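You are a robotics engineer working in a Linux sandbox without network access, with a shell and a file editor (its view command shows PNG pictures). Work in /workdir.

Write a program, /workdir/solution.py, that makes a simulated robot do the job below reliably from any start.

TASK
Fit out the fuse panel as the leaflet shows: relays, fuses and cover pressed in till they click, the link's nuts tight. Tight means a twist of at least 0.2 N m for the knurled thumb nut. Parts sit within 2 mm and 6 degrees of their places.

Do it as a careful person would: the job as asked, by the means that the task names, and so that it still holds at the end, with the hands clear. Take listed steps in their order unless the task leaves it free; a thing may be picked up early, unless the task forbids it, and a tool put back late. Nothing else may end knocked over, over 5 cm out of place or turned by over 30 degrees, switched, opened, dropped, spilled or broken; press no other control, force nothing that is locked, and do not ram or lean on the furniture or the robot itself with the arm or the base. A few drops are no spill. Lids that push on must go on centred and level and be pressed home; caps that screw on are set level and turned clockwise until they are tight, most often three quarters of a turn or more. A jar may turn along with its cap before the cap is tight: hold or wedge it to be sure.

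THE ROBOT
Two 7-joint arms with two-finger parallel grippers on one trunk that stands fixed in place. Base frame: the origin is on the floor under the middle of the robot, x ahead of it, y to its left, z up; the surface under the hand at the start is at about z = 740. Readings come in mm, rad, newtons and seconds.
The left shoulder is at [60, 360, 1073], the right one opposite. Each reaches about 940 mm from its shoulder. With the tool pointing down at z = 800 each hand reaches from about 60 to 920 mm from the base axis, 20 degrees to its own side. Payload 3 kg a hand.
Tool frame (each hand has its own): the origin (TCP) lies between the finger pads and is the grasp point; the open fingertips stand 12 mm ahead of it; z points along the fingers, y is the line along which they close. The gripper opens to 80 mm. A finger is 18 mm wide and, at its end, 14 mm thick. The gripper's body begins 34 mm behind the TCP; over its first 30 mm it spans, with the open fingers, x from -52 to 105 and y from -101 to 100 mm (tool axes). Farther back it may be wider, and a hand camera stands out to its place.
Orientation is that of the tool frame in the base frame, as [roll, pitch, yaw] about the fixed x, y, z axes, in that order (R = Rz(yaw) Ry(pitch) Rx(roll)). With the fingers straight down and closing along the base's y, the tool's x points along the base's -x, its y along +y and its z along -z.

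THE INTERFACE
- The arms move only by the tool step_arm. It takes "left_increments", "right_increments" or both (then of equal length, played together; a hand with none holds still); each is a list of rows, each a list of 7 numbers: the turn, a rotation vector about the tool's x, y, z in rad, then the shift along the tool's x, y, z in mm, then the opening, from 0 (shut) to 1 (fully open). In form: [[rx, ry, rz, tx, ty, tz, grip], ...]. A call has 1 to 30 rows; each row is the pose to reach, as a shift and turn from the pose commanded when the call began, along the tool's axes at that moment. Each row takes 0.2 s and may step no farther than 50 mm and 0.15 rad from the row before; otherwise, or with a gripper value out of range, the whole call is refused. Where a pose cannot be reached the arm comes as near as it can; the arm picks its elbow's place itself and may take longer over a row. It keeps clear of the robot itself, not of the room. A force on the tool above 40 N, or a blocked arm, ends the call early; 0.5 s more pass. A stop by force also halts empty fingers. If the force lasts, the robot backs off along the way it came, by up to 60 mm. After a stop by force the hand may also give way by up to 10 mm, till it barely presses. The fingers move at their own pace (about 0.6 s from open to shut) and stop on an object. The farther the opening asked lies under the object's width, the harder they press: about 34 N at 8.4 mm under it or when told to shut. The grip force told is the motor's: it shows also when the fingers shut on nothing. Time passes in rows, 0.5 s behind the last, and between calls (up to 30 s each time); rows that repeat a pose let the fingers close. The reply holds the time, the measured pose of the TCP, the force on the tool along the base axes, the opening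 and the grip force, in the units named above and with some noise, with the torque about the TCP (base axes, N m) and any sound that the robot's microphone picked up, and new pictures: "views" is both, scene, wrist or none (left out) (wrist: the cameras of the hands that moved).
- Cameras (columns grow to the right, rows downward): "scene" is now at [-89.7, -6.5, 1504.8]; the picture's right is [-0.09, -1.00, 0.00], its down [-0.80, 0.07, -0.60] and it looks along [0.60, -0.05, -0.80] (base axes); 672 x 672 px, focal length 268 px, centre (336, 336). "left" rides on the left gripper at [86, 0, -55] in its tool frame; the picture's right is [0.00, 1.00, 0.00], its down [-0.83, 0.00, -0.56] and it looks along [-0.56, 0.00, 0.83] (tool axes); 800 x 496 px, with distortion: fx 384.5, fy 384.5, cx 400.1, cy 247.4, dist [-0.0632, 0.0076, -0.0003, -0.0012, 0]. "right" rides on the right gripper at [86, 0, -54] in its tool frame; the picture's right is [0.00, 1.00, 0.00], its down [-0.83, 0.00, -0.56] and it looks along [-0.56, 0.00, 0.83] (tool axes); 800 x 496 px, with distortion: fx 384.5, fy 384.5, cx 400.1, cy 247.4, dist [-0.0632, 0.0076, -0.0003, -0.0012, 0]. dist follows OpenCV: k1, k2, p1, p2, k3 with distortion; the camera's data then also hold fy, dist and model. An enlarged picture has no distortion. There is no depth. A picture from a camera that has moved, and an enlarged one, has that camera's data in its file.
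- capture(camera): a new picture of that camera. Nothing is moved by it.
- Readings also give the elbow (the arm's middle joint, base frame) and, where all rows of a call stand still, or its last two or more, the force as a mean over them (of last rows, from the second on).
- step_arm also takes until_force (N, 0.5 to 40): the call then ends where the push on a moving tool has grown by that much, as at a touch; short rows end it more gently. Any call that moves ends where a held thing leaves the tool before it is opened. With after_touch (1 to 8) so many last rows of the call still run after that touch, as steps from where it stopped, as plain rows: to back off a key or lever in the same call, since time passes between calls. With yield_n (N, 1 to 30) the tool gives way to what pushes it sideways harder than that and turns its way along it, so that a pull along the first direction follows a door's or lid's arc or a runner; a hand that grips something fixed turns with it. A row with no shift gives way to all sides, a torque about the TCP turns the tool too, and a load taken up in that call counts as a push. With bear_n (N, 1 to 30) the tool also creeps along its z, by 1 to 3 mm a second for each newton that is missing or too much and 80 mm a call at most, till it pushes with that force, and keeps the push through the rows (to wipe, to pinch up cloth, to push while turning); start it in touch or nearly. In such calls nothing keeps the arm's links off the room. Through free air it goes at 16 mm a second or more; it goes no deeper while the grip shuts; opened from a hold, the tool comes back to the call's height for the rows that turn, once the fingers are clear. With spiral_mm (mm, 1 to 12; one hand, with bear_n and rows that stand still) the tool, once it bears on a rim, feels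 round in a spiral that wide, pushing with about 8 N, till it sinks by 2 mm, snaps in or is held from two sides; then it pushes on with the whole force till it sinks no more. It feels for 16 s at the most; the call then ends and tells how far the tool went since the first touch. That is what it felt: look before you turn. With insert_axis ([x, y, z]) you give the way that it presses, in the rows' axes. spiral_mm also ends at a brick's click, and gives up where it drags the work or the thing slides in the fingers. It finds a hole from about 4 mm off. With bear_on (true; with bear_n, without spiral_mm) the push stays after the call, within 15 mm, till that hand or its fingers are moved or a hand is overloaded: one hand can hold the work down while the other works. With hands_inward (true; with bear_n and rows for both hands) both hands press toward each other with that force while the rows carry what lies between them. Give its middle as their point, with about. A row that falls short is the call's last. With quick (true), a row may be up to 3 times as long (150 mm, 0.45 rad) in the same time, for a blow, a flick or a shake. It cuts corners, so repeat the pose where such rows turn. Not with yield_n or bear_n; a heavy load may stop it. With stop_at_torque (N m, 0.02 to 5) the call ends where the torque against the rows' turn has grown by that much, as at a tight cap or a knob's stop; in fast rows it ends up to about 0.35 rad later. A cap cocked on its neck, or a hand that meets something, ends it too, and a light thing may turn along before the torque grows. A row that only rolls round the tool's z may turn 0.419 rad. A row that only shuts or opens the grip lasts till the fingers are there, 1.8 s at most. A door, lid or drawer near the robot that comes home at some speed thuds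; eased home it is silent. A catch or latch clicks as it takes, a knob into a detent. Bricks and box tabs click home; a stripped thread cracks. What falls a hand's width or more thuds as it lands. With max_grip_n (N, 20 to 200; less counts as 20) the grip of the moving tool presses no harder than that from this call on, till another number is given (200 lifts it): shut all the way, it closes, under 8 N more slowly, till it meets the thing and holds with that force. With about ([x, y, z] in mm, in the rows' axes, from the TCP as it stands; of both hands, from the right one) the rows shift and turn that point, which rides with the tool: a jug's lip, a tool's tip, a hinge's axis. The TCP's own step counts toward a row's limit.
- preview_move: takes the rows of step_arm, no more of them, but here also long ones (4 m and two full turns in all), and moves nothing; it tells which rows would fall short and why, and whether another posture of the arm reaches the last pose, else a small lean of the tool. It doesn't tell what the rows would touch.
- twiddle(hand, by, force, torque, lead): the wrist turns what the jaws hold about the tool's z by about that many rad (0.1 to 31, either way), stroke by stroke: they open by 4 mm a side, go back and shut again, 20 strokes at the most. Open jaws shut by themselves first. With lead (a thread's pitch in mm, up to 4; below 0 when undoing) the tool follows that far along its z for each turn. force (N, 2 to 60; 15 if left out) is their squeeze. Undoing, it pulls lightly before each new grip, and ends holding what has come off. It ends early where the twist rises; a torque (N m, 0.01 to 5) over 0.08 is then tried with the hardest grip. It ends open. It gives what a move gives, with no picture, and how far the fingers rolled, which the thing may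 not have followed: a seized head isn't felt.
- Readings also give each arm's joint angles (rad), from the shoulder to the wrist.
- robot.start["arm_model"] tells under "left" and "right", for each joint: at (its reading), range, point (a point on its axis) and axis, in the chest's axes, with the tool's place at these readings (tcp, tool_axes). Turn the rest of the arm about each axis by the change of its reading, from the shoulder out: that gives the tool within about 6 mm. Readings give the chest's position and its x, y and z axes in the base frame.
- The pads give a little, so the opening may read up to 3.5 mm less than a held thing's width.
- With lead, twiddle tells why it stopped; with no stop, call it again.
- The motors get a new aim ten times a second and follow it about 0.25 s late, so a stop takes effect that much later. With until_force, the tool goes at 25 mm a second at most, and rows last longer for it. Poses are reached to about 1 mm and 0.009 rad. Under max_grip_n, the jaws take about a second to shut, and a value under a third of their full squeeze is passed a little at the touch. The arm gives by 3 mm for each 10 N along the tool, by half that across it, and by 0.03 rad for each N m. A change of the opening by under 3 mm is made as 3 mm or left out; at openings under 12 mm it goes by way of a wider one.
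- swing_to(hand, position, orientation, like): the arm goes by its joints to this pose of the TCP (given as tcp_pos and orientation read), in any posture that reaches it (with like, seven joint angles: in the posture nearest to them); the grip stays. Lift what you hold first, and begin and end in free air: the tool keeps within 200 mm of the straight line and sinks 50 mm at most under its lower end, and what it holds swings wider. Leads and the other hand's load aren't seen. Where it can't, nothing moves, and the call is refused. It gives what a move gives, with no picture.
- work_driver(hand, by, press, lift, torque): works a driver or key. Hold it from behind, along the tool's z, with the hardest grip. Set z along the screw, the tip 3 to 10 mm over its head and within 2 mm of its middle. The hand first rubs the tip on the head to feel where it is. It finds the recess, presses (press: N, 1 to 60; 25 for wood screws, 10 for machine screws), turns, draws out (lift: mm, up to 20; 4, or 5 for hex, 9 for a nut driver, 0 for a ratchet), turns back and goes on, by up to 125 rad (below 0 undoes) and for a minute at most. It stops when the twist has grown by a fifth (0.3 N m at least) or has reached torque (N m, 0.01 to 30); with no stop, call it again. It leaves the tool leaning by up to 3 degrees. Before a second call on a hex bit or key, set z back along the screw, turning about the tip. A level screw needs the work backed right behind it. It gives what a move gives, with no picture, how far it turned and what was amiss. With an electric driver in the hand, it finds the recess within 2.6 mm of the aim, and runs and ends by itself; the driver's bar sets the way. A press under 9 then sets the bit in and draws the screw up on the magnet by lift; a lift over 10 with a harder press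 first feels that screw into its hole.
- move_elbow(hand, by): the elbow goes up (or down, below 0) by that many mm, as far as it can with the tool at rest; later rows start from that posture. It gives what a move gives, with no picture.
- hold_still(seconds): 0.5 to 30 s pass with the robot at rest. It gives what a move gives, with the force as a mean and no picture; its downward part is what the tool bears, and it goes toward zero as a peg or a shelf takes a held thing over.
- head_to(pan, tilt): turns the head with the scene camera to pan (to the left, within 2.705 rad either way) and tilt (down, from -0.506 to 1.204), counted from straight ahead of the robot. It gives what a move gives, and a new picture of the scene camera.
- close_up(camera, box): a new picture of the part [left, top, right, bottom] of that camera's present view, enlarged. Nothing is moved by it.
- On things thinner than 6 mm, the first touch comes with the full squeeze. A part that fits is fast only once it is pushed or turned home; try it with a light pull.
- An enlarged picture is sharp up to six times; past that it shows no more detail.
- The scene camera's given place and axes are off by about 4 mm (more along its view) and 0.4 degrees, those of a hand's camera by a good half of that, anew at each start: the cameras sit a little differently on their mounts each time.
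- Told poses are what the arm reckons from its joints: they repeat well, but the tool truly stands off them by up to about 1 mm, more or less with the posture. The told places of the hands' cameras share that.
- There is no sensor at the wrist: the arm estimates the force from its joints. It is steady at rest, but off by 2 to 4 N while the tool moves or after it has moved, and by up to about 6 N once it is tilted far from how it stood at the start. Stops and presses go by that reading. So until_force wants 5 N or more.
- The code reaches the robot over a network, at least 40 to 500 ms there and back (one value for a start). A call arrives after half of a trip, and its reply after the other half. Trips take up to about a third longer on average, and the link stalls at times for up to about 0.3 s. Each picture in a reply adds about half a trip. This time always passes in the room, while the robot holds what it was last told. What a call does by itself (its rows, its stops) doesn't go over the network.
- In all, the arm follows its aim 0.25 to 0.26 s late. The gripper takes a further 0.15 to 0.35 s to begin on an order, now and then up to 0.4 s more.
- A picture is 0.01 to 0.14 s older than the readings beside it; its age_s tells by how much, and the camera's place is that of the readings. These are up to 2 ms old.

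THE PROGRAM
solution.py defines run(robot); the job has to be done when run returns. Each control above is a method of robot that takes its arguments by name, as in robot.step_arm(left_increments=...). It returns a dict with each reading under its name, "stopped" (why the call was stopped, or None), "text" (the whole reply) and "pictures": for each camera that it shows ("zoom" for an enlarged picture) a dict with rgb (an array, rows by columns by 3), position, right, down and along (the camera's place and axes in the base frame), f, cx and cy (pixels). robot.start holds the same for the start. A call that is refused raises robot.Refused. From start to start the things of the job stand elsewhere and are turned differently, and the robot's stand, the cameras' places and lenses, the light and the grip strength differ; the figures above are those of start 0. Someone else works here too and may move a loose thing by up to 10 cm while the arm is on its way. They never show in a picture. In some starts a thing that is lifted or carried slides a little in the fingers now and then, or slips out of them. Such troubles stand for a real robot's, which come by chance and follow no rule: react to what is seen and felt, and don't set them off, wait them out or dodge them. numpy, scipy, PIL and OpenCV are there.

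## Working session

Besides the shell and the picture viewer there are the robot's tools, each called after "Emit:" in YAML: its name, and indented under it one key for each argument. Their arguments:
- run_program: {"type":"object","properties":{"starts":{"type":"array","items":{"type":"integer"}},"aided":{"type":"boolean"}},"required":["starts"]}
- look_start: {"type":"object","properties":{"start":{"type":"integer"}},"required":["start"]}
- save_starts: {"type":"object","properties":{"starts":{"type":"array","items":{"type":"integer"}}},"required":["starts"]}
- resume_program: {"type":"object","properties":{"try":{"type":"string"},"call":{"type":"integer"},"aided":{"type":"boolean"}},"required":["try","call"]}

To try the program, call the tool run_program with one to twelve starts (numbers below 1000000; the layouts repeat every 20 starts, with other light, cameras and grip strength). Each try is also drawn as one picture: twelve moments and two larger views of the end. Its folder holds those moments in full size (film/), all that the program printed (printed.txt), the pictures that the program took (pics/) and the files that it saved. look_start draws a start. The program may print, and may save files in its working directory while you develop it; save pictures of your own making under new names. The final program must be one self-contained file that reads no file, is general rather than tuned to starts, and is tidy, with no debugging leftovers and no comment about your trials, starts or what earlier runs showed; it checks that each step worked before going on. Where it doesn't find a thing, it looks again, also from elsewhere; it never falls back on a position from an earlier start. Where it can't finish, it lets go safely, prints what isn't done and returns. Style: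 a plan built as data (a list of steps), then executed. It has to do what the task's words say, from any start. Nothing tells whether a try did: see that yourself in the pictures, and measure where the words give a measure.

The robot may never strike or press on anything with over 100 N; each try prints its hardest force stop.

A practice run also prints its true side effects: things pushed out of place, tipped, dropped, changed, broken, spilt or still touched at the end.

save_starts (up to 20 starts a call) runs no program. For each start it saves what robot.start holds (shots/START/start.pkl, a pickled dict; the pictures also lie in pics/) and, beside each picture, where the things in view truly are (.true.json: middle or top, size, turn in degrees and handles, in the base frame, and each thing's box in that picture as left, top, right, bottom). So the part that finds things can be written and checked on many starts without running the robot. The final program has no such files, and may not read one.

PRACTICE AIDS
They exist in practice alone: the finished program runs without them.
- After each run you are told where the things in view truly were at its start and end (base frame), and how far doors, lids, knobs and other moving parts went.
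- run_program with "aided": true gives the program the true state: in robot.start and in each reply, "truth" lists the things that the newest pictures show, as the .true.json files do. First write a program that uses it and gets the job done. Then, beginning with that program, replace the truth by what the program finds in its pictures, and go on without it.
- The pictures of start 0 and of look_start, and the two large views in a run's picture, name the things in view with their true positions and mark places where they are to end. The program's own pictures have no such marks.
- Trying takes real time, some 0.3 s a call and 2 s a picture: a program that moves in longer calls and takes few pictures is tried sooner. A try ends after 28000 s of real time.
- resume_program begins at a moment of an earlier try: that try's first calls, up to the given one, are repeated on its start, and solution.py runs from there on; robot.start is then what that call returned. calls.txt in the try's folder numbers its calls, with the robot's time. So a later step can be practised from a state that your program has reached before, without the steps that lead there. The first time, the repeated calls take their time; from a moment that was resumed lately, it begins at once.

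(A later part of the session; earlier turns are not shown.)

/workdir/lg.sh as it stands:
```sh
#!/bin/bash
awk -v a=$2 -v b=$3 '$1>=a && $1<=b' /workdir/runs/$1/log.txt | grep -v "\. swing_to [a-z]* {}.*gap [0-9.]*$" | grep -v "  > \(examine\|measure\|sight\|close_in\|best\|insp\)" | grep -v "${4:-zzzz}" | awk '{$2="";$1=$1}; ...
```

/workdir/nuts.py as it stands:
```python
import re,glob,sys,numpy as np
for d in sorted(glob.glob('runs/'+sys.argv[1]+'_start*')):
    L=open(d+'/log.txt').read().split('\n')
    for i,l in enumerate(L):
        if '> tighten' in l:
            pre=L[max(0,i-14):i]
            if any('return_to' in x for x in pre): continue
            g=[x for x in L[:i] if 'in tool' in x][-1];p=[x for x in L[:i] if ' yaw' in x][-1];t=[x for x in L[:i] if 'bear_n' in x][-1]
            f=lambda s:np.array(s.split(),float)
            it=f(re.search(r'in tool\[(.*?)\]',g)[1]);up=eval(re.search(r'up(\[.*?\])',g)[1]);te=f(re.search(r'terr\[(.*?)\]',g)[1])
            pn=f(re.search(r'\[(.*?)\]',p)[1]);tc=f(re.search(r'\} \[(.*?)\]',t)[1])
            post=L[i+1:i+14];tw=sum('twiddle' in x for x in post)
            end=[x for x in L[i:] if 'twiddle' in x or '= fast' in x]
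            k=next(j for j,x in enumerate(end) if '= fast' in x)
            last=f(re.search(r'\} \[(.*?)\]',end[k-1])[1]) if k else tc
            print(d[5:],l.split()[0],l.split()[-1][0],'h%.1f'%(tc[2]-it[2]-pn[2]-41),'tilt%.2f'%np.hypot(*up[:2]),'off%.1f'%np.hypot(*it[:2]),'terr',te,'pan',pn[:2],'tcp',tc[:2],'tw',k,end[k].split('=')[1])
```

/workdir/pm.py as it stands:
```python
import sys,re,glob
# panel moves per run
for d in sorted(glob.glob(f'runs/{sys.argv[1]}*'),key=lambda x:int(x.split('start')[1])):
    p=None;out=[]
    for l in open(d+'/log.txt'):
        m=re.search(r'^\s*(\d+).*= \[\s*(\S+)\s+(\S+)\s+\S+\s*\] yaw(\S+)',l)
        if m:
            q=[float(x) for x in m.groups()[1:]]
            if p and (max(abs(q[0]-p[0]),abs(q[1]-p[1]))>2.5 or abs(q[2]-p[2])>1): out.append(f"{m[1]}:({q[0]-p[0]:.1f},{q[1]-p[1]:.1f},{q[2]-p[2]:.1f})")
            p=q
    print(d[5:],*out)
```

```bash
cd /workdir && python3 nuts.py 024; python3 ev.py 024 | head -80; python3 pm.py 024; grep PERTURB runs/024_*/log.txt | head -60
```

```text
024_start40 113 r h5.5 tilt0.14 off3.0 terr [ 0.6 -0.4 -1.8] pan [628.6 -89.5] tcp [ 661.1 -179.2] tw 4  fast True felt 6.1
024_start40 145 r h5.6 tilt0.13 off3.1 terr [-0.   0.3 -1.5] pan [629.7 -83.2] tcp [ 596.1 -169.8] tw 4  fast True felt 6.7
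024_start42 98 r h4.6 tilt0.13 off4.4 terr [-1.   0.5 -2.3] pan [581.4 -90.3] tcp [ 615.  -179.3] tw 4  fast True felt 7.4
024_start42 129 r h5.2 tilt0.20 off0.9 terr [ 0.1  0.3 -1.1] pan [580.5 -90.7] tcp [ 549.8 -178.6] tw 4  fast True felt 6.9
024_start44 96 r h5.4 tilt0.04 off0.5 terr [ 0.3  0.5 -1.4] pan [ 530.2 -139.3] tcp [ 560.7 -227.6] tw 4  fast True felt 7.0
024_start44 142 r h5.0 tilt0.01 off1.0 terr [ 0.9  0.3 -1.7] pan [ 529.8 -139.1] tcp [ 498.5 -226.8] tw 4  fast True felt -0.7
024_start45 95 r h4.9 tilt0.02 off1.5 terr [-0.8 -0.  -1.7] pan [731.1 -91. ] tcp [ 761.8 -178.6] tw 4  fast True felt 1.8
024_start45 126 r h5.4 tilt0.05 off2.3 terr [-0.8  0.8 -1.8] pan [731.1 -91.6] tcp [ 697.9 -177.1] tw 4  fast True felt 3.1
024_start47 94 r h6.0 tilt0.10 off0.1 terr [-0.8  0.2 -1.1] pan [730.7 -91.7] tcp [ 760.4 -179.7] tw 7  fast False felt 12.7
024_start47 138 r h4.2 tilt0.18 off2.6 terr [ 0.9 -0.1 -1.3] pan [730.5 -89.3] tcp [ 757.8 -175.8] tw 4  fast True felt 1.6
024_start47 187 r h5.4 tilt0.02 off0.5 terr [-0.7  0.5 -1.1] pan [730.1 -91.4] tcp [ 697.9 -178.2] tw 4  fast True felt 3.8
024_start48 97 r h5.4 tilt0.18 off2.3 terr [ 0.  -0.5 -1.8] pan [579.6 -90.8] tcp [ 611.6 -179.3] tw 4  fast True felt 7.3
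024_start48 130 r h4.8 tilt0.03 off0.1 terr [-0.1 -0.5 -2.2] pan [576.5 -90.6] tcp [ 544.2 -177.3] tw 4  fast True felt 6.9
024_start49 97 r h5.8 tilt0.23 off2.6 terr [-0.2  1.1 -2. ] pan [729.1 -88.2] tcp [ 760.4 -176. ] tw 7  fast False felt 1.6
024_start49 187 r h5.4 tilt0.05 off0.0 terr [-0.6  0.7 -2.8] pan [727.1 -78.1] tcp [ 693.6 -165. ] tw 4  fast True felt 1.6
024_start51 96 r h6.2 tilt0.11 off0.5 terr [-0.4  1.  -2.1] pan [629.3 -90.3] tcp [ 659.9 -178. ] tw 4  fast True felt 5.1
024_start51 128 r h5.0 tilt0.10 off0.4 terr [-0.6  0.9 -1.7] pan [629.  -89.8] tcp [ 598.5 -177.9] tw 4  fast True felt 3.9
024_start54 94 r h4.4 tilt0.08 off2.1 terr [ 0.2 -0.2 -2. ] pan [679.3 -90. ] tcp [ 711.3 -179. ] tw 4  fast True felt 5.2
024_start54 126 r h5.6 tilt0.02 off3.8 terr [-0.4 -0.3 -2.3] pan [678.8 -90.6] tcp [ 651.6 -179.3] tw 4  fast True felt 3.0
024_start57 97 r h5.1 tilt0.01 off3.4 terr [-0.  -0.7 -2.7] pan [579.9 -90.8] tcp [ 612.4 -180.8] tw 4  fast True felt 7.1
024_start57 131 r h8.2 tilt0.21 off0.6 terr [-0.9 -0.6 -2.1] pan [579.3 -92. ] tcp [ 549.3 -179.8] tw 7  fast False felt 10.4
024_start57 190 r h5.5 tilt0.01 off1.4 terr [-0.7 -1.4 -0.8] pan [579.1 -91.2] tcp [ 550.9 -178.7] tw 4  fast True felt 3.0
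024_start40 |redB@45 p h0.1/.70 |blaT@73 p PUT p STOP114 h-1.0/.68 |blaT@122 p h-0.3/.71 |cleC@154 !155
024_start42 |redB@47 p h-0.6/.76 |blaT@74 p h-0.6/.71 |blaT@107 p h-0.6/.70 |cleC@138 !139
024_start44 POS40 |redB@44 p h0.6/.78 |blaT@72 p h-0.8/.69 |blaT@105 p H POS133 h-1.0/.64 |cleC@151 !152
024_start45 |redB@44 p h-0.1/.79 |blaT@72 p h-0.4/.72 |blaT@104 p h-0.3/.59 |cleC@135 !136
024_start47 |redB@44 p h0.2/.78 |blaT@72 p STOP97 STOP98 STOP99 STOP100 STOP101 STOP102 hNone/.16 !110 LOOK p h-0.9/.71 |blaT@147 p PUT p h-0.8/.65 |cleC@196 !197
024_start48 POS14 |redB@46 p POS50 h0.4/.81 |blaT@74 p h-0.5/.72 |blaT@106 p h-0.7/.69 |cleC@139 !140
024_start49 |redB@44 p h0.3/.79 |blaT@73 p STOP100 STOP101 STOP102 STOP103 STOP104 STOP105 h0.1/.35 RET STOP118 h-0.7/.72 |blaT@123 p !127 LOOK |blaT@133 p H PUT p h-0.5/.66 |cleC@196 !197
024_start51 |redB@45 p h0.3/.83 |blaT@72 p h-0.6/.74 |blaT@105 p h-0.7/.69 |cleC@137 !138
024_start54 |redB@44 p h0.3/.85 |blaT@72 p h-0.8/.70 |blaT@103 p h-0.7/.64 |cleC@135 !136
024_start57 POS14 POS32 |redB@47 p h0.7/.78 |blaT@75 p h-1.3/.68 |blaT@106 p STOP134 STOP135 STOP136 STOP137 STOP138 STOP139 hNone/.17 !147 LOOK p H h-1.1/.65 |cleC@199 !200
024_start40 121:(1.4,5.9,-0.4)
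024_start42
024_start44
024_start45
024_start47
024_start48 105:(-3.3,0.3,-1.7)
024_start49 108:(-0.5,7.7,-1.1) 113:(-0.2,4.9,0.1)
024_start51
024_start54
024_start57
runs/024_start40/log.txt:  80   178      PERTURB -0.2 3
runs/024_start40/log.txt:  98   208      PERTURB -0.15 -2
runs/024_start40/log.txt: 130   457      PERTURB -0.15 2
runs/024_start42/log.txt:  83   176      PERTURB -0.2 3
runs/024_start42/log.txt: 114   384      PERTURB 0.2 2
runs/024_start44/log.txt:  80   182      PERTURB 0.0 0
runs/024_start45/log.txt:  79   183      PERTURB -0.0 2
runs/024_start45/log.txt: 111   392      PERTURB -0.0 -2
runs/024_start47/log.txt:  79   169      PERTURB -0.1 -2
runs/024_start47/log.txt: 123   245      PERTURB -0.2 3
runs/024_start47/log.txt: 172   491      PERTURB -0.0 0
runs/024_start48/log.txt:  81   203      PERTURB -0.2 -3
runs/024_start48/log.txt: 114   456      PERTURB -0.0 0
runs/024_start49/log.txt:  82   187      PERTURB -0.2 -3
runs/024_start49/log.txt: 172   540      PERTURB -0.0 0
runs/024_start51/log.txt:  81   189      PERTURB -0.15 0
runs/024_start51/log.txt: 113   401      PERTURB 0.15 2
runs/024_start54/log.txt:  79   170      PERTURB 0.1 -2
runs/024_start54/log.txt: 110   383      PERTURB -0.0 -3
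runs/024_start57/log.txt:  82   178      PERTURB 0.0 -3
runs/024_start57/log.txt: 116   411      PERTURB 0.2 3
```

```bash
cd /workdir && cat mk.sh; wc -l src/*.py; cat src/j_fit.py
```

```text
#!/bin/bash
# mk.sh final | mk.sh "python settings"
cd /workdir
if [ "$1" = final ]; then cat src/*.py > solution.py; else
{ cat src/*.py; echo; echo "VERBOSE=1;LIMIT=4500;MAXSET=14;PROFILE=0;ONLY=();MORE=();KEEP=('sight','examine_load','measure_panel','height_over_seat','inspect')"; echo "$1"; cat dev_tail.py; } > solution.py; fi
python3 -m py_compile solution.py && python3 -m pyflakes solution.py 2>/dev/null | head
   188 src/a_math.py
   186 src/b_shapes.py
   317 src/c_vision.py
   138 src/c_vision2.py
   125 src/d_chain.py
   323 src/e_arms.py
   113 src/f_kinds.py
   213 src/g_cell.py
   203 src/g_look.py
   208 src/h_grasp.py
   255 src/i_handle.py
   142 src/j_fit.py
   181 src/k_plan.py
  2592 total
# ---------------------------------------------------------------- fitting the parts

HOME = 2.4  # a part that stands no higher than this over its seat is home
UP_AND_DOWN = (0.05, 0.05, 6, 0.01, 0.01, 0.01)


def measure_panel(arm, centre):
    """Measure where the panel is, by a picture of its surroundings of a point."""
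    cell = arm.cell
    pictures = [arm.camera.picture_of(centre, 70)]
    screens = cell.parts_in_view()
    if arm.load:
        screens += arm.load.kind.shape.opaque.at(arm.load_pose())
    fits = []
    for offsets in ((0, 4), (8,), (12,)):
        guesses = [cell.panel @ shift(off * np.cos(a), off * np.sin(a))
                   for off in offsets for a in np.linspace(0, 2 * PI, max(off, 1), endpoint=False)]
        fits += fit(PANEL, guesses, pictures, screens, windows=COARSE + (0.35,), freedom=SLIGHTLY, slop=0.01)
        seen = max(fits, key=lambda one: one.evidence)
        if seen.support > 0.6:
            break
    if seen.support < 0.3:
        cell.moved.add(PANEL)
        raise Setback('the panel is not where it was')
    cell.set_panel(shift(*centre) @ levelled(inverse(shift(*centre)) @ seen.pose))


def line_up(errand, arm):
    """Bring the load to just above its seat; returns the seat's pose."""
    cell, kind, part = errand.cell, errand.kind, arm.load
    _, twin, joints = errand.best_seat(arm, arm.handle, arm.grip)
    seat = errand.seat @ kind.twins[twin]
    arm.other.park()
    arm.travel(raised(cell.panel @ seat, kind.hover + 18) @ arm.grip, joints)
    for _ in range(4):
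        handle = arm.handle
        examine_load(arm)
        if arm.handle is not handle or errand.fitting(arm, handle, arm.grip[None])[0, twin] >= BARRED:
            raise Setback(f'the {part} has slid in the fingers')
        measure_panel(arm, (cell.panel @ seat)[:3, 3])
        target = raised(cell.panel @ seat, kind.hover) @ arm.grip
        distance, angle = apart(arm.tool, target)
        if distance < 2.5 and angle < 0.05:
            break
        arm.glide(target, until_force=TOUCH)
    return cell.panel @ seat


def insert(errand, arm, fasten):
    """Lower the load into its seat, feeling for the opening if need be, and fasten it.

    Returns whether it was heard or felt to be fast, and how far over home it was felt to stand.
    """
    kind, part, seat = errand.kind, arm.load, line_up(errand, arm)

    def height():
        return (arm.load_pose() - seat)[2, 3]

    errand.cell.clicked = False
    arm.glide(raised(seat, kind.hover - 3) @ arm.grip, until_force=TOUCH)
    arm.glide(raised(seat, -2) @ arm.grip, step=4, until_force=TOUCH)
    for radius in (0, 1.0, 1.8):
        if radius:
            arm.bear(max(3, 0.6 * kind.push))
            arm.wiggle(max(3, 0.6 * kind.push), radius)
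        arm.bear(kind.push)
        if errand.cell.clicked or height() < kind.entered:
            fast = fasten(arm, seat)
            if fast or arm.load is None or height() < HOME:
                return fast, height()
    arm.bear(1)
    arm.glide(raised(seat, kind.hover + 18) @ arm.grip)
    raise Setback(f'the {part} does not go in')


def press(arm, _seat):
    """Push down, harder and harder, until there is a click; True if there is."""
    for force in (23, 30, 35):
        if not arm.cell.clicked:
            arm.bear(force)
    arm.bear(1)
    return arm.cell.clicked


def settle(arm, _seat):
    """For a part that only has to lie in its place."""
    arm.bear(4)
    arm.bear(1)
    return True


def tighten(arm, seat):
    """Run a nut down until it is tight; True if it is."""
    if arm.load:
        arm.load = None
        arm.twiddle(2.5, 0.3)
        # Now that the thread has caught, go on upright and higher up, where the fingers pass over the link's handle.
        upright = turn_onto(arm.tool[:3, 2], -Z) @ pose(arm.tool[:3, :3])
        arm.glide(raised(shift(*seat[:3, 3]), 13) @ upright)
    return any(arm.twiddle(13, torque) for torque in (0.3, 0.3, 0.3, 0.3, 0.26, 0.23))


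def return_to(cell, part, height):
    """Come back to a part that stands in its seat: open fingers round a nut, else shut ones on top.

    Returns the arm, and the pose that its tool would have with the part home.
    """
    kind, place = part.kind, raised(part.pose, height)
    if kind is NUT_KIND:
        handle = kind.handles[0]
        opening, tools, costs = handle.width + 10, place @ kind.twins @ handle.from_above([0])[0], 0
    else:
        opening, (tools, costs) = SHUT, fingertips_on(place @ shift(z=kind.body[2]), LEANS)
    arm, tool = handiest(cell, part, opening, np.array([tools, raised(tools, 40)]), costs)
    arm.other.park()
    arm.set_fingers(opening)
    arm.travel(raised(tool, 40))
    before = cell.panel
    measure_panel(arm, place[:3, 3])
    tool = cell.panel @ inverse(before) @ tool
    cell.clicked = False
    arm.glide(raised(tool, 15), until_force=TOUCH)
    arm.glide(raised(tool, -3 * (opening == SHUT)), until_force=TOUCH)
    return arm, raised(tool, -height)


def height_over_seat(arm, part):
    """By pictures: how far a fitted part stands over its seat; None if it is not in it."""
    cell, shape = arm.cell, part.kind.shape
    measure_panel(arm, part.pose[:3, 3])
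    pictures = [arm.camera.picture_of_part(shape, raised(part.pose, 4), 12)]
    for slop in (0.2, 0.5):
        guesses = [raised(part.pose, z) for z in (0, 2.5, 5, 7.5, 10)]
        seen = fit(shape, guesses, pictures, cell.screens(but=part), part.tint, COARSE[3:], UP_AND_DOWN, slop=slop)[0]
        if seen.support > 0.35:
            return (seen.pose - part.pose)[2, 3]
        if len(pictures) == 1:
            pictures = look_round(arm, [part.pose[:3, 3]], shape.size + 45, 180, 2)
            refresh(cell, pictures, part.pose[:3, 3], 20)
    return None
```

```bash
cd /workdir && ./lg.sh runs/024_start47 76 112 | cut -c1-260; cat src/h_grasp.py
```

```text
# ---------------------------------------------------------------- choosing grips

# Every choice is the one of least cost. A cost of BARRED or more rules a choice out.
Grasp = namedtuple('Grasp', 'cost arm part handle genes tool opening joints')
RELEASE = 3.5  # how far each finger opens to let go
TAKING = 5.0  # how far each finger of the hand that takes a part over keeps from it
STEEPEST = 1.15  # how far the hand may lean at a pick
HANDOVER_COST, DETOUR_COST, LONG_DETOUR_COST = 1.5, 4.0, 7.0


def penalty(value, good, least, weight=1.0):
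    """Nothing for a good value, more and more toward the least that will do, and BARRED under that."""
    short = (good - value) / (good - least)
    return weight * np.maximum(short, 0) ** 2 + BARRED * (short > 1)


def tilt_of(tools):
    return np.arccos(np.clip(-tools[..., 2, 2], -1, 1))


def lowered(boxes):
    """Touching something from above does little harm, so the fingers may come closer that way."""
    return boxes.at(shift(z=-1.5))


class Errand:
    """What it costs to bring a part to its seat from any grip on it."""

    def __init__(self, cell, kind, seat):
        self.cell, self.kind, self.seat = cell, kind, seat
        self.seats = cell.panel @ seat @ kind.twins
        self.things = lowered(cell.obstacles().near(self.seats[0, :3, 3], 300))
        self.finals = {arm: self.final_grips(arm) for arm in cell.arms}

    def fitting(self, arm, handle, grips):
        """The cost of fitting the part with each grip, for each of the seat's twins."""
        cost = np.full((len(grips), len(self.seats)), 2.0 * BARRED)
        tilt = tilt_of(grips)
        grip_cost = (penalty(-tilt, 0, -max(self.kind.tilts) - 0.25, 3) + penalty(handle.contact(grips), 140, 10, 3)
                     + handle.cost)
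        if handle.round:
            grip_cost += penalty(-np.abs(inverse(grips)[:, 0, 3]), 0, -6, 8)
        if self.kind is COVER_KIND:  # one of its ends has to be in the camera's view, or a slide would go unseen
            ends = apply(inverse(grips @ arm.camera.mount), COVER_ENDS)
            grip_cost += penalty(-(np.abs(ends[..., 1]) / np.maximum(ends[..., 2], 1)).min(1), -0.4, -0.6)
        possible = np.nonzero((grip_cost < BARRED) & bool(handle.overlaps))[0]
        if len(possible):
            tools = (self.seats[None] @ grips[possible, None]).reshape(-1, 4, 4)
            gap = hand_boxes(handle.width, RELEASE).gaps(self.things, tools, far=5).min(1)
            reach = np.minimum(*(arm.chain.spare_reach(raised(tools, z)) for z in (0, 50)))
            cost[possible] = grip_cost[possible, None] + (penalty(gap, 4, 1) + penalty(reach, 30, 0, 1.5)).reshape(
                len(possible), -1)
        return cost

    def best_seat(self, arm, handle, grip):
        """The cost of fitting the part with this grip, the twin to use, and the arm's posture there."""
        joints, cost = arm.postures(self.seats @ grip)
        cost += self.fitting(arm, handle, grip[None])[0]
        return cost.min(), cost.argmin(), joints[cost.argmin()]

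    def final_grips(self, arm):
        """The grips from above: (cost of fitting the part, handle, grip), the cheapest first."""
        found = []
        for handle in self.kind.handles:
            if handle.overlaps:
                grips = handle.from_above(self.kind.tilts)
                if handle.round:
                    grips = self.kind.twins[:, None] @ grips[:1]
                grips = grips.reshape(-1, 4, 4)
                cost = self.fitting(arm, handle, grips)
                within = cost < BARRED
                if within.any():
                    cost[within] += arm.postures((self.seats[None] @ grips[:, None])[within])[1]
                found += [(value, handle, grip) for value, grip in zip(cost.min(1), grips)]
        return sorted(found, key=lambda final: final[0])

    def handover(self, handle, grips, final, backs=(0,), least_gap=1.5):
        """The cost of taking the part with a final grip from a hand that holds it with these grips."""
        _, theirs, grip = final
        taker = hand_boxes(theirs.width, TAKING).at(grip)
        giver = hand_boxes(handle.width, RELEASE)
        pairs = [(back, 0) for back in backs] + [(0, back) for back in backs[1:]]
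        gap = np.min([giver.gaps(taker.at(grip @ shift(z=-b) @ inverse(grip)), backed(grips, a), far=5).min(1)
                      for a, b in pairs], axis=0)
        angle = np.arccos(np.clip(grips[:, :3, 2] @ grip[:3, 2], -1, 1))
        return HANDOVER_COST + penalty(gap, 5, least_gap, 1.5) + penalty(angle, 1.4, 0.95) + 0.3 * ramp(angle, 2.3, PI)

    def takeovers(self, arm):
        """The final grips worth offering to this arm, each with what remains to be paid after it."""
        able = [final for final in self.finals[arm] if final[0] < BARRED]
        if able or not np.array_equal(self.kind.rests[0], Z):
            return able[:24]
        return [(DETOUR_COST, handle, grip) for _, handle, grip in self.finals[arm] if tilt_of(grip) < 0.3][:12]

    def standing(self, handle, grips):
        """The cost of standing the part upright on the bench with these grips, and taking it anew."""
        foot = self.kind.shape.solid.corners()[:, 2].min()
        above = apply(grips, hand_boxes(handle.width, RELEASE).corners())[..., 2].min(1) - foot
        return DETOUR_COST + penalty(above, 8, 1) + tilt_of(grips) + BARRED * (self.kind.rests[0][2] < 1)

    def onward(self, arm, handle, grips):
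        """The cost of the rest of the way, once the part is held with these grips."""
        detour = self.standing(handle, grips).clip(0, LONG_DETOUR_COST)
        cost = np.minimum(self.fitting(arm, handle, grips).min(1), detour)
        for final in self.takeovers(arm.other):
            open_to = (cost > final[0] + HANDOVER_COST) & (grips[:, :3, 2] @ final[2][:3, 2] < 0.6)
            if open_to.any():
                cost[open_to] = np.minimum(cost[open_to], final[0] + self.handover(handle, grips[open_to], final))
        return cost


class GraspSearch:
    """Breeds ways to pick a part up by one of its handles.

    A way's genes are: the tilt about the closing line, the shifts along the tool's x and z, the turn
    about a round handle, which side the camera is on, two small turns and a shift away from the
    square grip, and the room between each finger and the part.
    """
    SPREAD = np.array([0.25, 2.5, 2.5, 0.3, 0, 0.07, 0.07, 0.8, 1.0])

    def __init__(self, errand, arm, part, handle):
        self.errand, self.arm, self.part, self.handle = errand, arm, part, handle
        near = errand.cell.obstacles(but=part).near(part.pose[:3, 3], 330)
        self.things = lowered(near + handle.avoid.at(part.pose))
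        self.own = part.solid()

    def first_genes(self, count):
        size = max(self.handle.face)
        genes = DICE.uniform([-PI, -size - 4, -size - 12, -PI, 0, 0, 0, 0, 2],
                             [PI, size + 4, size + 2, PI, 2, 0, 0, 0, 7], (count, 9))
        genes[:, 3] *= self.handle.round
        genes[:, 4] = genes[:, 4] // 1
        genes[:, 5:7] = DICE.normal(0, 0.15, (count, 2)) * (DICE.random((count, 1)) < 0.4)
        return genes

    def offspring(self, parents, count, scale):
        genes = parents[DICE.integers(len(parents), size=count)]
        genes = genes + DICE.normal(size=genes.shape) * self.SPREAD * scale * (DICE.random(genes.shape) < 0.5)
        genes[:, 5:8] *= DICE.random((count, 3)) > 0.15
        genes[:, 3] *= self.handle.round
        genes[:, 8] = genes[:, 8].clip(1.5, 8)
        return np.r_[parents, genes]

    def poses(self, genes):
        """The square grips in the part's frame, and the poses that the tool really takes."""
        tilt, x, z, spin, flip, lean, twist, y, _ = genes.T
        grips = turns(spin, Z) @ self.handle.frame @ turns(tilt, Y) @ shift(x, 0, z) @ turns(flip * PI, Z)
        return grips, self.part.pose @ grips @ shift(0, y, 6) @ turns(lean, X) @ turns(twist, Z) @ shift(z=-6)

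    def room(self, tools, openings):
        """How far the hand keeps from other things on its way in, and the open fingers from the part."""
        pads = [tools @ way @ shift(y=y / 2) for way in (np.eye(4), HALF_TURN) for y in (openings, self.handle.width)]
        one = finger()
        gaps = [one.gaps(self.things, p, far=5) for p in pads]
        gaps += [one[:1].gaps(self.things, backed(p, 15), far=5) for p in pads[::2]]
        gaps += [HAND_BODY.gaps(self.things + self.own, backed(tools, by), far=8) - 3 for by in (0, STANDOFF)]
        return np.hstack(gaps).min(1), np.hstack([one.gaps(self.own, p, far=5) for p in pads[::2]]).min(1)

    def rank(self, genes, keep):
        """The best of these genes with their costs and postures; the dearer tests are run on the better ones only."""
        arm, handle = self.arm, self.handle
        genes = genes[tilt_of(self.poses(genes)[1]) < STEEPEST]
        grips, tools = self.poses(genes)
        hold = penalty(handle.contact(inverse(self.part.pose) @ tools), 130, 28, 2.5)
        cost = (handle.cost + hold + penalty(-tilt_of(tools), 0, -STEEPEST, 1.5)
                + penalty(arm.chain.spare_reach(tools), 30, 0, 1.5)
                + penalty(-length(genes[:, 5:7]), 0, -0.45, 8) + penalty(-np.abs(genes[:, 7]), 0, -4, 3))
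        for tool in self.part.mishaps:
            cost += 3 * ramp(length(rotation_vector(inverse(tool) @ tools)), 0.5, 0.1)
        chosen = np.nonzero(cost < BARRED)[0][:1500]
        if len(chosen):
            others, own = self.room(tools[chosen], handle.width + 2 * genes[chosen, 8])
            cost[chosen] += penalty(others, 4.5, 1.2, 3) + penalty(own, 4.5, 1.2, 2)
            chosen = chosen[cost[chosen] < BARRED]
            # A small hold leaves room for the other hand, so that alone does not sieve a way out.
            chosen = chosen[np.argsort((cost - hold)[chosen] * (chosen >= keep))[:9 * keep]]
        if len(chosen):
            cost[chosen] += self.errand.onward(arm, handle, grips[chosen])
            chosen = chosen[np.argsort(cost[chosen])[:2 * keep]]
            joints, strain = arm.postures(tools[chosen])
            cost[chosen] += strain
            best = np.argsort(cost[chosen])[:keep]
            return [Grasp(cost[k], arm, self.part, handle, genes[k], tools[k], handle.width + 2 * genes[k, 8], q)
                    for k, q in zip(chosen[best], joints[best])]
        return []

    def breed(self, grasps, scales):
        for scale in scales:
            if grasps:
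                grasps = self.rank(self.offspring(np.array([grasp.genes for grasp in grasps]), 250, scale), 20)
        return grasps


def best_grasp(errand, parts):
    """The cheapest way to pick up one of these parts, or None."""
    lines = []
    for handle, part, arm in itertools.product(errand.kind.handles, parts, errand.cell.arms):
        least = handle.cost + (handle.cost if handle.overlaps else HANDOVER_COST)
        if not any(grasps and grasps[0].cost < least + 0.3 for _, grasps in lines):
            search = GraspSearch(errand, arm, part, handle)
            lines.append((search, search.breed(search.rank(search.first_genes(12000), 30), [1.2])))
    for count, scales in ((5, (1.0, 0.7)), (2, (0.6, 0.4, 0.25))):
        lines = sorted((line for line in lines if line[1]), key=lambda line: line[1][0].cost)[:count]
        lines = [(search, search.breed(grasps, scales)) for search, grasps in lines]
    possible = [grasps[0] for _, grasps in lines if grasps and grasps[0].cost < BARRED]
    return min(possible, key=lambda grasp: grasp.cost, default=None)

awk: fatal: cannot open file `/workdir/runs/runs/024_start47/log.txt' for reading: No such file or directory
```

```bash
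cd /workdir && ./lg.sh 024_start47 76 112 | cut -c1-260; echo; ./lg.sh 024_start57 112 148 | cut -c1-260
```

```text
76  = [598. -307.3 761.1] sup0.51/142 terr[-1. -0.1 -1.9]
77  . right [624.4 -323.4 860.7] F [-0.6 0. 1.4] gap 35.1
79  = sup0.73/54 d[-0.4 0.1 0. ] a0.001 terr[-1.4 0. -1.9]
79  PERTURB -0.1 -2
80  . right [598.9 -309.8 797.3] F [0.1 0.5 0.7] gap 35.1
80  aimerr [-0.2 0.1 0. ] 0.005
81  . right {uf: 7.0} [598.2 -308.7 789.6] F [-0.7 0.5 0.8] gap 35.1
81  aimerr [-0.4 0.3 0.2] 0.005
82  . right {uf: 7.0} [597.3 -306.3 762.8] F [0.2 1.2 0.5] gap 35.1
82  aimerr [0.2 -0.4 0.2] 0.005
83  . right [597.2 -306.3 762.9] F [0. 0.4 0.2] gap 24.6
83  = miss[0.1 -0.4 0.3] gap24.6
84  . right [597.1 -306.1 818.1] F [0.7 1.4 0.1] gap 24.6
84  aimerr [0. -0.2 0.5] 0.002
85  = h0 in tool[-0.1 -0. 1.3] up[-0.1, -0.01, -1.0] gap24.6 lag1.4 sup0.75/48 terr[-0.1 1.3 -1.1]
85  > insert right
87  = h0 in tool[0.1 0. 1.2] up[-0.1, -0.0, -1.0] gap24.6 lag1.4 sup0.75/46 terr[-0.8 0.2 -1.2]
88  = [730.9 -91.1 739.2] yaw-0.15 sup0.77/159
89  . right {uf: 7.0} [760.2 -179.8 795.1] F [-0.5 1.3 0.4] gap 24.6
89  aimerr [-0.5 -0.6 -0.3] 0.004
90  = h0 in tool[0.1 0. 1.2] up[-0.1, -0.01, -1.0] gap24.6 lag2.1 sup0.76/46 terr[-0.8 0.2 -1.1]
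91  = [730.7 -91.7 739.4] yaw-0.15 sup0.79/110
92  . right {uf: 7.0} [760.5 -179.7 792.9] F [0.1 0.8 1.1] gap 24.6
92  aimerr [0. 0.1 0.3] 0.001
93  . right {uf: 7.0} [760.3 -179.7 787.7] F [-0.9 0.3 0.6] gap 24.6 stopped in row 3 (right hand): TOUCH
94  . right {bear: 3} [760.4 -179.7 787.6] F [-1. 0.8 3.2] gap 24.6
94  > tighten right
95  . twiddle right [760.7 -179.3 786.1] F [-0.1 -0.3 1.6] gap 39.0 fingers rolled: 2.496 strokes: 2
96  . right [760.6 -180.5 793.7] F [1.4 1.5 -0.1] gap 38.7
96  aimerr [0.2 -0.7 0.3] 0.007
97  . twiddle right [760.5 -180. 794.2] F [0. 0.6 0. ] gap 0.0 fingers rolled: 0.0 strokes: 0 stopped: the jaws are shut, and hold nothing
98  . twiddle right [760.4 -179.8 794.3] F [0.1 0.6 0.1] gap 0.0 fingers rolled: 0.0 strokes: 0 stopped: the jaws are shut, and hold nothing
99  . twiddle right [760.4 -179.8 794.3] F [-0.1 0.3 0. ] gap 0.0 fingers rolled: 0.0 strokes: 0 stopped: the jaws are shut, and hold nothing
100  . twiddle right [760.4 -179.8 794.3] F [0. 0.4 -0.2] gap 0.0 fingers rolled: 0.0 strokes: 0 stopped: the jaws are shut, and hold nothing
101  . twiddle right [760.4 -179.8 794.3] F [0. 0.4 0.1] gap 0.0 fingers rolled: 0.0 strokes: 0 stopped: the jaws are shut, and hold nothing
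102  . twiddle right [760.4 -179.9 794.3] F [-0.4 0.1 0.1] gap 0.0 fingers rolled: 0.0 strokes: 0 stopped: the jaws are shut, and hold nothing
102  = fast False felt 12.7
103  . right [760.4 -179.8 794.3] F [0. 0.4 -0.1] gap 8.1
104  . right [759.8 -179.9 838.3] F [-0.4 0.5 -1.7] gap 8.1
104  aimerr [-0.8 0.2 -1. ] 0.000
104  > height_over_seat right black thumb nut
105  = [729.5 -89.6 740.1] yaw-0.08 sup0.87/197
110  = None sup0.16/103
110  !! black thumb nut at (30, -88) on the panel: the part is not in its seat
110  > look_for black thumb nut

112  = [469.6 -424.7 761.3] sup0.50/142 terr[-0.3 -1.8 -1.7]
113  . right [443.5 -409. 859.9] F [-2.5 0.8 0.7] gap 41.8
116  = sup0.74/54 d[-0.7 -0.7 -0. ] a0.006 terr[-1.1 -2.5 -1.8]
116  PERTURB 0.2 3
117  . right [465.2 -427.9 798.7] F [-2.3 -0.4 1.8] gap 41.8
117  aimerr [0.1 0.3 0.5] 0.005
118  . right {uf: 7.0} [466.4 -426.9 790.3] F [-2.8 -0.9 3.2] gap 41.8
118  aimerr [0.1 0.3 -0.1] 0.005
119  . right {uf: 7.0} [469.9 -424. 763.5] F [-2.9 0.1 2.5] gap 41.8
119  aimerr [-0.4 -0.1 -0.4] 0.004
120  . right [470. -423.9 763.6] F [-2.9 0. 2.5] gap 24.7
120  = miss[-0.3 -0. -0.3] gap24.7
121  . right [470.1 -423.3 818.9] F [-2.7 -0.2 -0.8] gap 24.7
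121  aimerr [-0.2 0.6 0. ] 0.005
122  = h0 in tool[-0.8 -0.1 2.8] up[0.21, 0.01, -0.98] gap24.7 lag2.1 sup0.73/48 terr[-0.2 -0.7 -2. ]
122  > insert right
124  = h0 in tool[-0.7 -0.1 2.7] up[0.21, 0.0, -0.98] gap24.7 lag2.1 sup0.74/46 terr[-0.9 0.4 -1.2]
125  = [579.3 -92.2 737.9] yaw0.13 sup0.79/169
126  . right {uf: 7.0} [549.2 -180.6 795.6] F [-2. 0.8 2. ] gap 24.7
126  aimerr [-0.4 -0.3 -0.1] 0.004
127  = h0 in tool[-0.6 -0.1 2.6] up[0.21, 0.0, -0.98] gap24.7 lag1.7 sup0.74/48 terr[-0.9 -0.6 -2.1]
128  = [579.3 -92. 737.8] yaw0.12 sup0.82/139
129  . right {uf: 7.0} [549.3 -180.3 792.7] F [-3. 0.6 1.5] gap 24.7
129  aimerr [-0.3 -0.2 0.2] 0.004
130  . right {uf: 7.0} [549.4 -179.7 789.6] F [-2.9 -0.2 2.5] gap 24.7 stopped in row 3 (right hand): TOUCH
131  . right {bear: 3} [549.3 -179.8 789.6] F [-2.9 -0.2 1.8] gap 24.7
131  > tighten right
132  . twiddle right [548.9 -179.5 789.2] F [-2.1 0.7 1.4] gap 39.1 fingers rolled: 2.496 strokes: 2
133  . right [549.2 -180.2 791.8] F [-0.7 1.2 2.3] gap 39.1
133  aimerr [-0.3 -0.2 0. ] 0.002
134  . twiddle right [549.4 -180.3 791.8] F [-0.9 1. 1.7] gap 0.0 fingers rolled: 0.0 strokes: 0 stopped: the jaws are shut, and hold nothing
135  . twiddle right [549.4 -180.3 791.8] F [-0.8 1. 1.7] gap 0.0 fingers rolled: 0.0 strokes: 0 stopped: the jaws are shut, and hold nothing
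136  . twiddle right [549.4 -180.3 791.8] F [-0.9 0.9 1.8] gap 0.0 fingers rolled: 0.0 strokes: 0 stopped: the jaws are shut, and hold nothing
137  . twiddle right [549.4 -180.3 791.8] F [-0.9 0.9 1.7] gap 0.0 fingers rolled: 0.0 strokes: 0 stopped: the jaws are shut, and hold nothing
138  . twiddle right [549.4 -180.3 791.8] F [-0.9 0.9 1.8] gap 0.0 fingers rolled: 0.0 strokes: 0 stopped: the jaws are shut, and hold nothing
139  . twiddle right [549.4 -180.3 791.8] F [-0.9 1.1 1.7] gap 0.0 fingers rolled: 0.0 strokes: 0 stopped: the jaws are shut, and hold nothing
139  = fast False felt 10.4
140  . right [549.4 -180.3 791.8] F [-0.9 1. 1.7] gap 8.0
141  . right [549.4 -180.6 836.2] F [-2.9 0.6 1. ] gap 8.0
141  aimerr [0.1 -0.2 -0.6] 0.002
141  > height_over_seat right black thumb nut
142  = [578.8 -90.7 738.4] yaw0.24 sup0.84/130
147  = None sup0.17/102
147  !! black thumb nut at (-30, -88) on the panel: the part is not in its seat
147  > look_for black thumb nut
```

```bash
cd /workdir && tail -30 solution.py; cat nuts.py; cat src/f_kinds.py
```

```text
    r = _glide(self, target, *a, **k)
    if VERBOSE and r: say('  aimerr', (self.tool - target)[:3, 3], f'{apart(self.tool, target)[1]:.3f}')
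    return r
Arm.glide = glide
_run = run
def run(robot):
    global make_plan
    mp = make_plan
    if ONLY:
        def make_plan():
            plan = mp()
            for i, job in enumerate(j for s in plan for j in s.jobs): job.done = i not in ONLY
            return plan
    prof = cProfile.Profile()
    try: prof.runcall(_run, Spy(robot)) if PROFILE else _run(Spy(robot))
    except Limit: _print('LIMIT')
    except Exception: say(traceback.format_exc()); _print(traceback.format_exc()[-500:])
    finally:
        if PROFILE: prof.dump_stats('prof')
        _print(f"real{time.time()-T0:.0f} cpu{time.process_time():.0f} {resource.getrusage(0).ru_maxrss//1024}MB clock{STATE.get('clock',0):.0f} calls{STATE['calls']} pics{STATE['pic']}")

_close_in = close_in
def close_in(arm, part, handle, target):
    if part.kind is NUT_KIND and handle is NUT_KIND.handles[0] and part.pose is not None and part.pose[2, 2] > 0.98:
        r = np.random.default_rng()
        t, x = r.choice([0, 0.1, 0.15, 0.2]) * r.choice([-1, 1]), r.choice([0, 2, 3]) * r.choice([-1, 1])
        say('PERTURB', t, x)
        target = target @ shift(z=5) @ turn(t * Y) @ shift(x, 0, -5)
        arm.glide(backed(target, 35))
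    return _close_in(arm, part, handle, target)
import re,glob,sys,numpy as np
for d in sorted(glob.glob('runs/'+sys.argv[1]+'_start*')):
    L=open(d+'/log.txt').read().split('\n')
    for i,l in enumerate(L):
        if '> tighten' in l:
            pre=L[max(0,i-14):i]
            if any('return_to' in x for x in pre): continue
            g=[x for x in L[:i] if 'in tool' in x][-1];p=[x for x in L[:i] if ' yaw' in x][-1];t=[x for x in L[:i] if 'bear_n' in x][-1]
            f=lambda s:np.array(s.split(),float)
            it=f(re.search(r'in tool\[(.*?)\]',g)[1]);up=eval(re.search(r'up(\[.*?\])',g)[1]);te=f(re.search(r'terr\[(.*?)\]',g)[1])
            pn=f(re.search(r'\[(.*?)\]',p)[1]);tc=f(re.search(r'\} \[(.*?)\]',t)[1])
            post=L[i+1:i+14];tw=sum('twiddle' in x for x in post)
            end=[x for x in L[i:] if 'twiddle' in x or '= fast' in x]
            k=next(j for j,x in enumerate(end) if '= fast' in x)
            last=f(re.search(r'\} \[(.*?)\]',end[k-1])[1]) if k else tc
            print(d[5:],l.split()[0],l.split()[-1][0],'h%.1f'%(tc[2]-it[2]-pn[2]-41),'tilt%.2f'%np.hypot(*up[:2]),'off%.1f'%np.hypot(*it[:2]),'terr',te,'pan',pn[:2],'tcp',tc[:2],'tw',k,end[k].split('=')[1])
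# ---------------------------------------------------------------- the kinds of part

class Handle:
    """Two opposite faces by which a part can be held. In its frame y is the closing line and z points down."""

    def __init__(self, axis, width, face, centre=(0, 0, 0), cost=0.0, overlaps=(), avoid=Boxes(), grit=1.0):
        down = Y if axis is Z else -Z
        self.frame = pose(np.c_[np.cross(axis, down), axis, down], centre)
        self.width, self.face, self.cost, self.overlaps, self.avoid = width, face, cost, overlaps, avoid
        self.round = face[0] == 0
        counts = [int(min(half, 7 + half / 3)) + 1 for half in face]
        xs, zs = ((np.arange(n) + 0.5 - n / 2) * 2 * half / n for half, n in zip(face, counts))
        self.sides = [np.float32(apply(self.frame, list(itertools.product(xs, [y], zs))))
                      for y in ((0,) if self.round else (width / 2, -width / 2))]
        self.weight = grit * max(2 * face[0], 1) * 2 * face[1] / len(self.sides[0])

    def contact(self, grips):
        """How many mm2 of the faces lie well on the pads, for tool poses in the part's frame."""
        areas, back = [], inverse(grips).astype(np.float32)
        for side in self.sides:
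            x, z = (back[..., k, :3] @ side.T + back[..., k, 3:] for k in (0, 2))
            areas.append((ramp(np.abs(x), 9, 7) * ramp(z, FINGERTIP, FINGERTIP - 2) * ramp(z, -5, -3)).sum(-1))
        return self.weight * np.min(areas, axis=0)

    def squared(self, grip):
        """The nearest grip that lies flat on both faces."""
        closing = grip[:3, 1]
        axis = unit(closing * (1, 1, 0)) if self.round else self.frame[:3, 1] * np.sign(closing @ self.frame[:3, 1])
        position = grip[:3, 3] - axis * (axis @ (grip[:3, 3] - self.frame[:3, 3]))
        return shift(*position) @ turn_onto(closing, axis) @ pose(grip[:3, :3])

    def holds(self, grip, gap):
        distance, angle = apart(grip, self.squared(grip))
        return distance < 2 and angle < 0.12 and abs(gap + 1 - self.width) < 2.5

    def from_above(self, tilts):
        """Grips on the top of the part."""
        return np.array([self.frame @ shift(z=-self.face[1]) @ turn(tilt * Y) @ shift(z=overlap - FINGERTIP) @ way
                         for tilt in tilts for overlap in self.overlaps for way in (np.eye(4), HALF_TURN)])


class Kind:
    """One kind of part: how it looks and lies, how it is held, and how it goes into its seat."""

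    def __init__(self, name, shape, body, attitudes, lookalikes, handles, rests, twins, tilts, hover, push, entered,
                 side, clicks):
        self.name, self.shape = name, shape
        self.side = side  # 1 if it is kept left of the panel, -1 if right
        self.body = np.array(body)  # half the size of the coloured body
        self.attitudes, self.lookalikes = attitudes, lookalikes  # where recognition starts, and what it may confuse
        self.handles = handles
        self.rests = rests  # which of its directions may point up when it is put down; the first is the best
        self.twins = turns(np.arange(twins) * 2 * PI / twins, Z)  # turns that leave it as it is
        self.tilts = tilts  # how the hand may lean while fitting it
        self.hover = hover  # height over its seat at which it is just clear of the panel
        self.push, self.entered = push, entered  # once in its opening, this force takes it under this height
        self.clicks = clicks


TIPPED = [(0.5, 1, 0), (-0.5, 1, 0), (0, 1, 0.5), (0, 1, -0.5)]
LEANS = (0, 0.25, -0.25, 0.5, -0.5)
FUSE_KIND = Kind(
    'fuse', FUSE, (14.55, 4.45, 10.8), attitudes([X, Y, Z, (0, 1, 1.3), (1.3, 1, 0)] + TIPPED, 8, PI), CUBE_TURNS,
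    handles=[Handle(X, 29.1, (4.45, 10.8), overlaps=(7.5, 10, 12.5), grit=1.3), Handle(Y, 8.9, (14.55, 10.8), cost=0.3),
             Handle(Z, 34.3, (7, 0.4), (0, 0, -6.35), cost=1.5, grit=5.5)],
    rests=(Y, -Y), twins=2, tilts=LEANS, hover=24, push=16, entered=8, side=1, clicks=True)
RELAY_KIND = Kind(
    'relay', RELAY, (12, 14, 13.5), attitudes([X, Y, Z, (1, 1, 1)] + TIPPED, 8, PI), CUBE_TURNS,
    handles=[Handle(Y, 28, (12, 13.5), overlaps=(8, 12, 16)), Handle(X, 24, (14, 13.5), overlaps=(8, 12, 16)),
             Handle(Z, 38, (7, 7), (0, 0, -5.5), cost=1.2, grit=0.4)],
    rests=(Z, X, -X, Y, -Y), twins=2, tilts=LEANS, hover=21, push=16, entered=7.5, side=1, clicks=True)
NUT_KIND = Kind(
    'thumb nut', NUT, (9, 9, 5),
    attitudes([Z, -Z], 4) + attitudes([X, (1, 0, 0.6), (1, 0, -0.6), (1, 0, 2), (1, 0, -2)], 12), [turn(PI * X)],
    handles=[Handle(X, 25.6, (0, 5), overlaps=(8,), grit=14),
             Handle(X, 14, (0, 6), (0, 0, -11), cost=0.2, avoid=NUT.solid[:6], grit=12),
             Handle(Z, 22, (5, 5), (0, 0, -6), cost=1.0)],
    rests=(Z, -Z), twins=12, tilts=(0,), hover=14, push=3, entered=9.5, side=-1, clicks=False)
LINK_KIND = Kind(
    'battery link', LINK, (6.9, 9.4, 5), attitudes([Z, -Z, Y, (0.25, 0, 1), (-0.25, 0, 1)], 18, PI),
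    [turn(k * PI / 2 * X) for k in range(4)],
    handles=[Handle(Y, 18.9, (6.9, 6.5), (0, 0, -1.5), overlaps=(7, 10)),
             Handle(X, 13.8, (9.4, 5), cost=0.6, overlaps=(7.5,), avoid=LINK.solid[:1]),
             Handle(Y, 18, (38, 1.5), (0, 0, -6.5), cost=1.5, grit=1.5)],
    rests=(Z,), twins=2, tilts=LEANS, hover=17, push=4, entered=4, side=-1, clicks=False)
COVER_KIND = Kind(
    'cover', COVER, (22.2, 75, 14.6), [], shift(y=np.arange(-60, 61, 4)),
    handles=[Handle(X, 44.4, (14, 14.6), overlaps=(10, 16)), Handle(X, 44.4, (60, 14.6), cost=2.0),
             Handle(Z, 29.2, (20, 60), cost=2.0)],
    rests=(Z, X, -X), twins=1, tilts=LEANS, hover=31, push=22, entered=5, side=-1, clicks=True)


class Part:
    """A part: where it lies (None in a hand or when that is not known), and its seat in the panel once fitted."""

    def __init__(self, kind, colour):
        self.kind, self.colour = kind, colour
        self.tint = colour if colour in COLOURS else None
        self.pose = self.seat = self.last_seen = None
        self.mishaps = []  # tool poses from which it was not picked up
        self.sought = False
        self.drags = 0

    def __str__(self):
        return f'{self.colour} {self.kind.name}'

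    def solid(self):
        return self.kind.shape.solid.at(self.pose)

    def lose(self, where):
        self.pose, self.seat, self.last_seen, self.mishaps, self.sought = None, None, where, [], False
```

```bash
cd /workdir && for r in 020 021 022 023; do python3 nuts.py $r 2>/dev/null| awk '{print $1,$2,$4,$5,$6,$(NF-4),$(NF-2),$NF}' ; done | column -c 200
```

```text
bash: column: command not found
```

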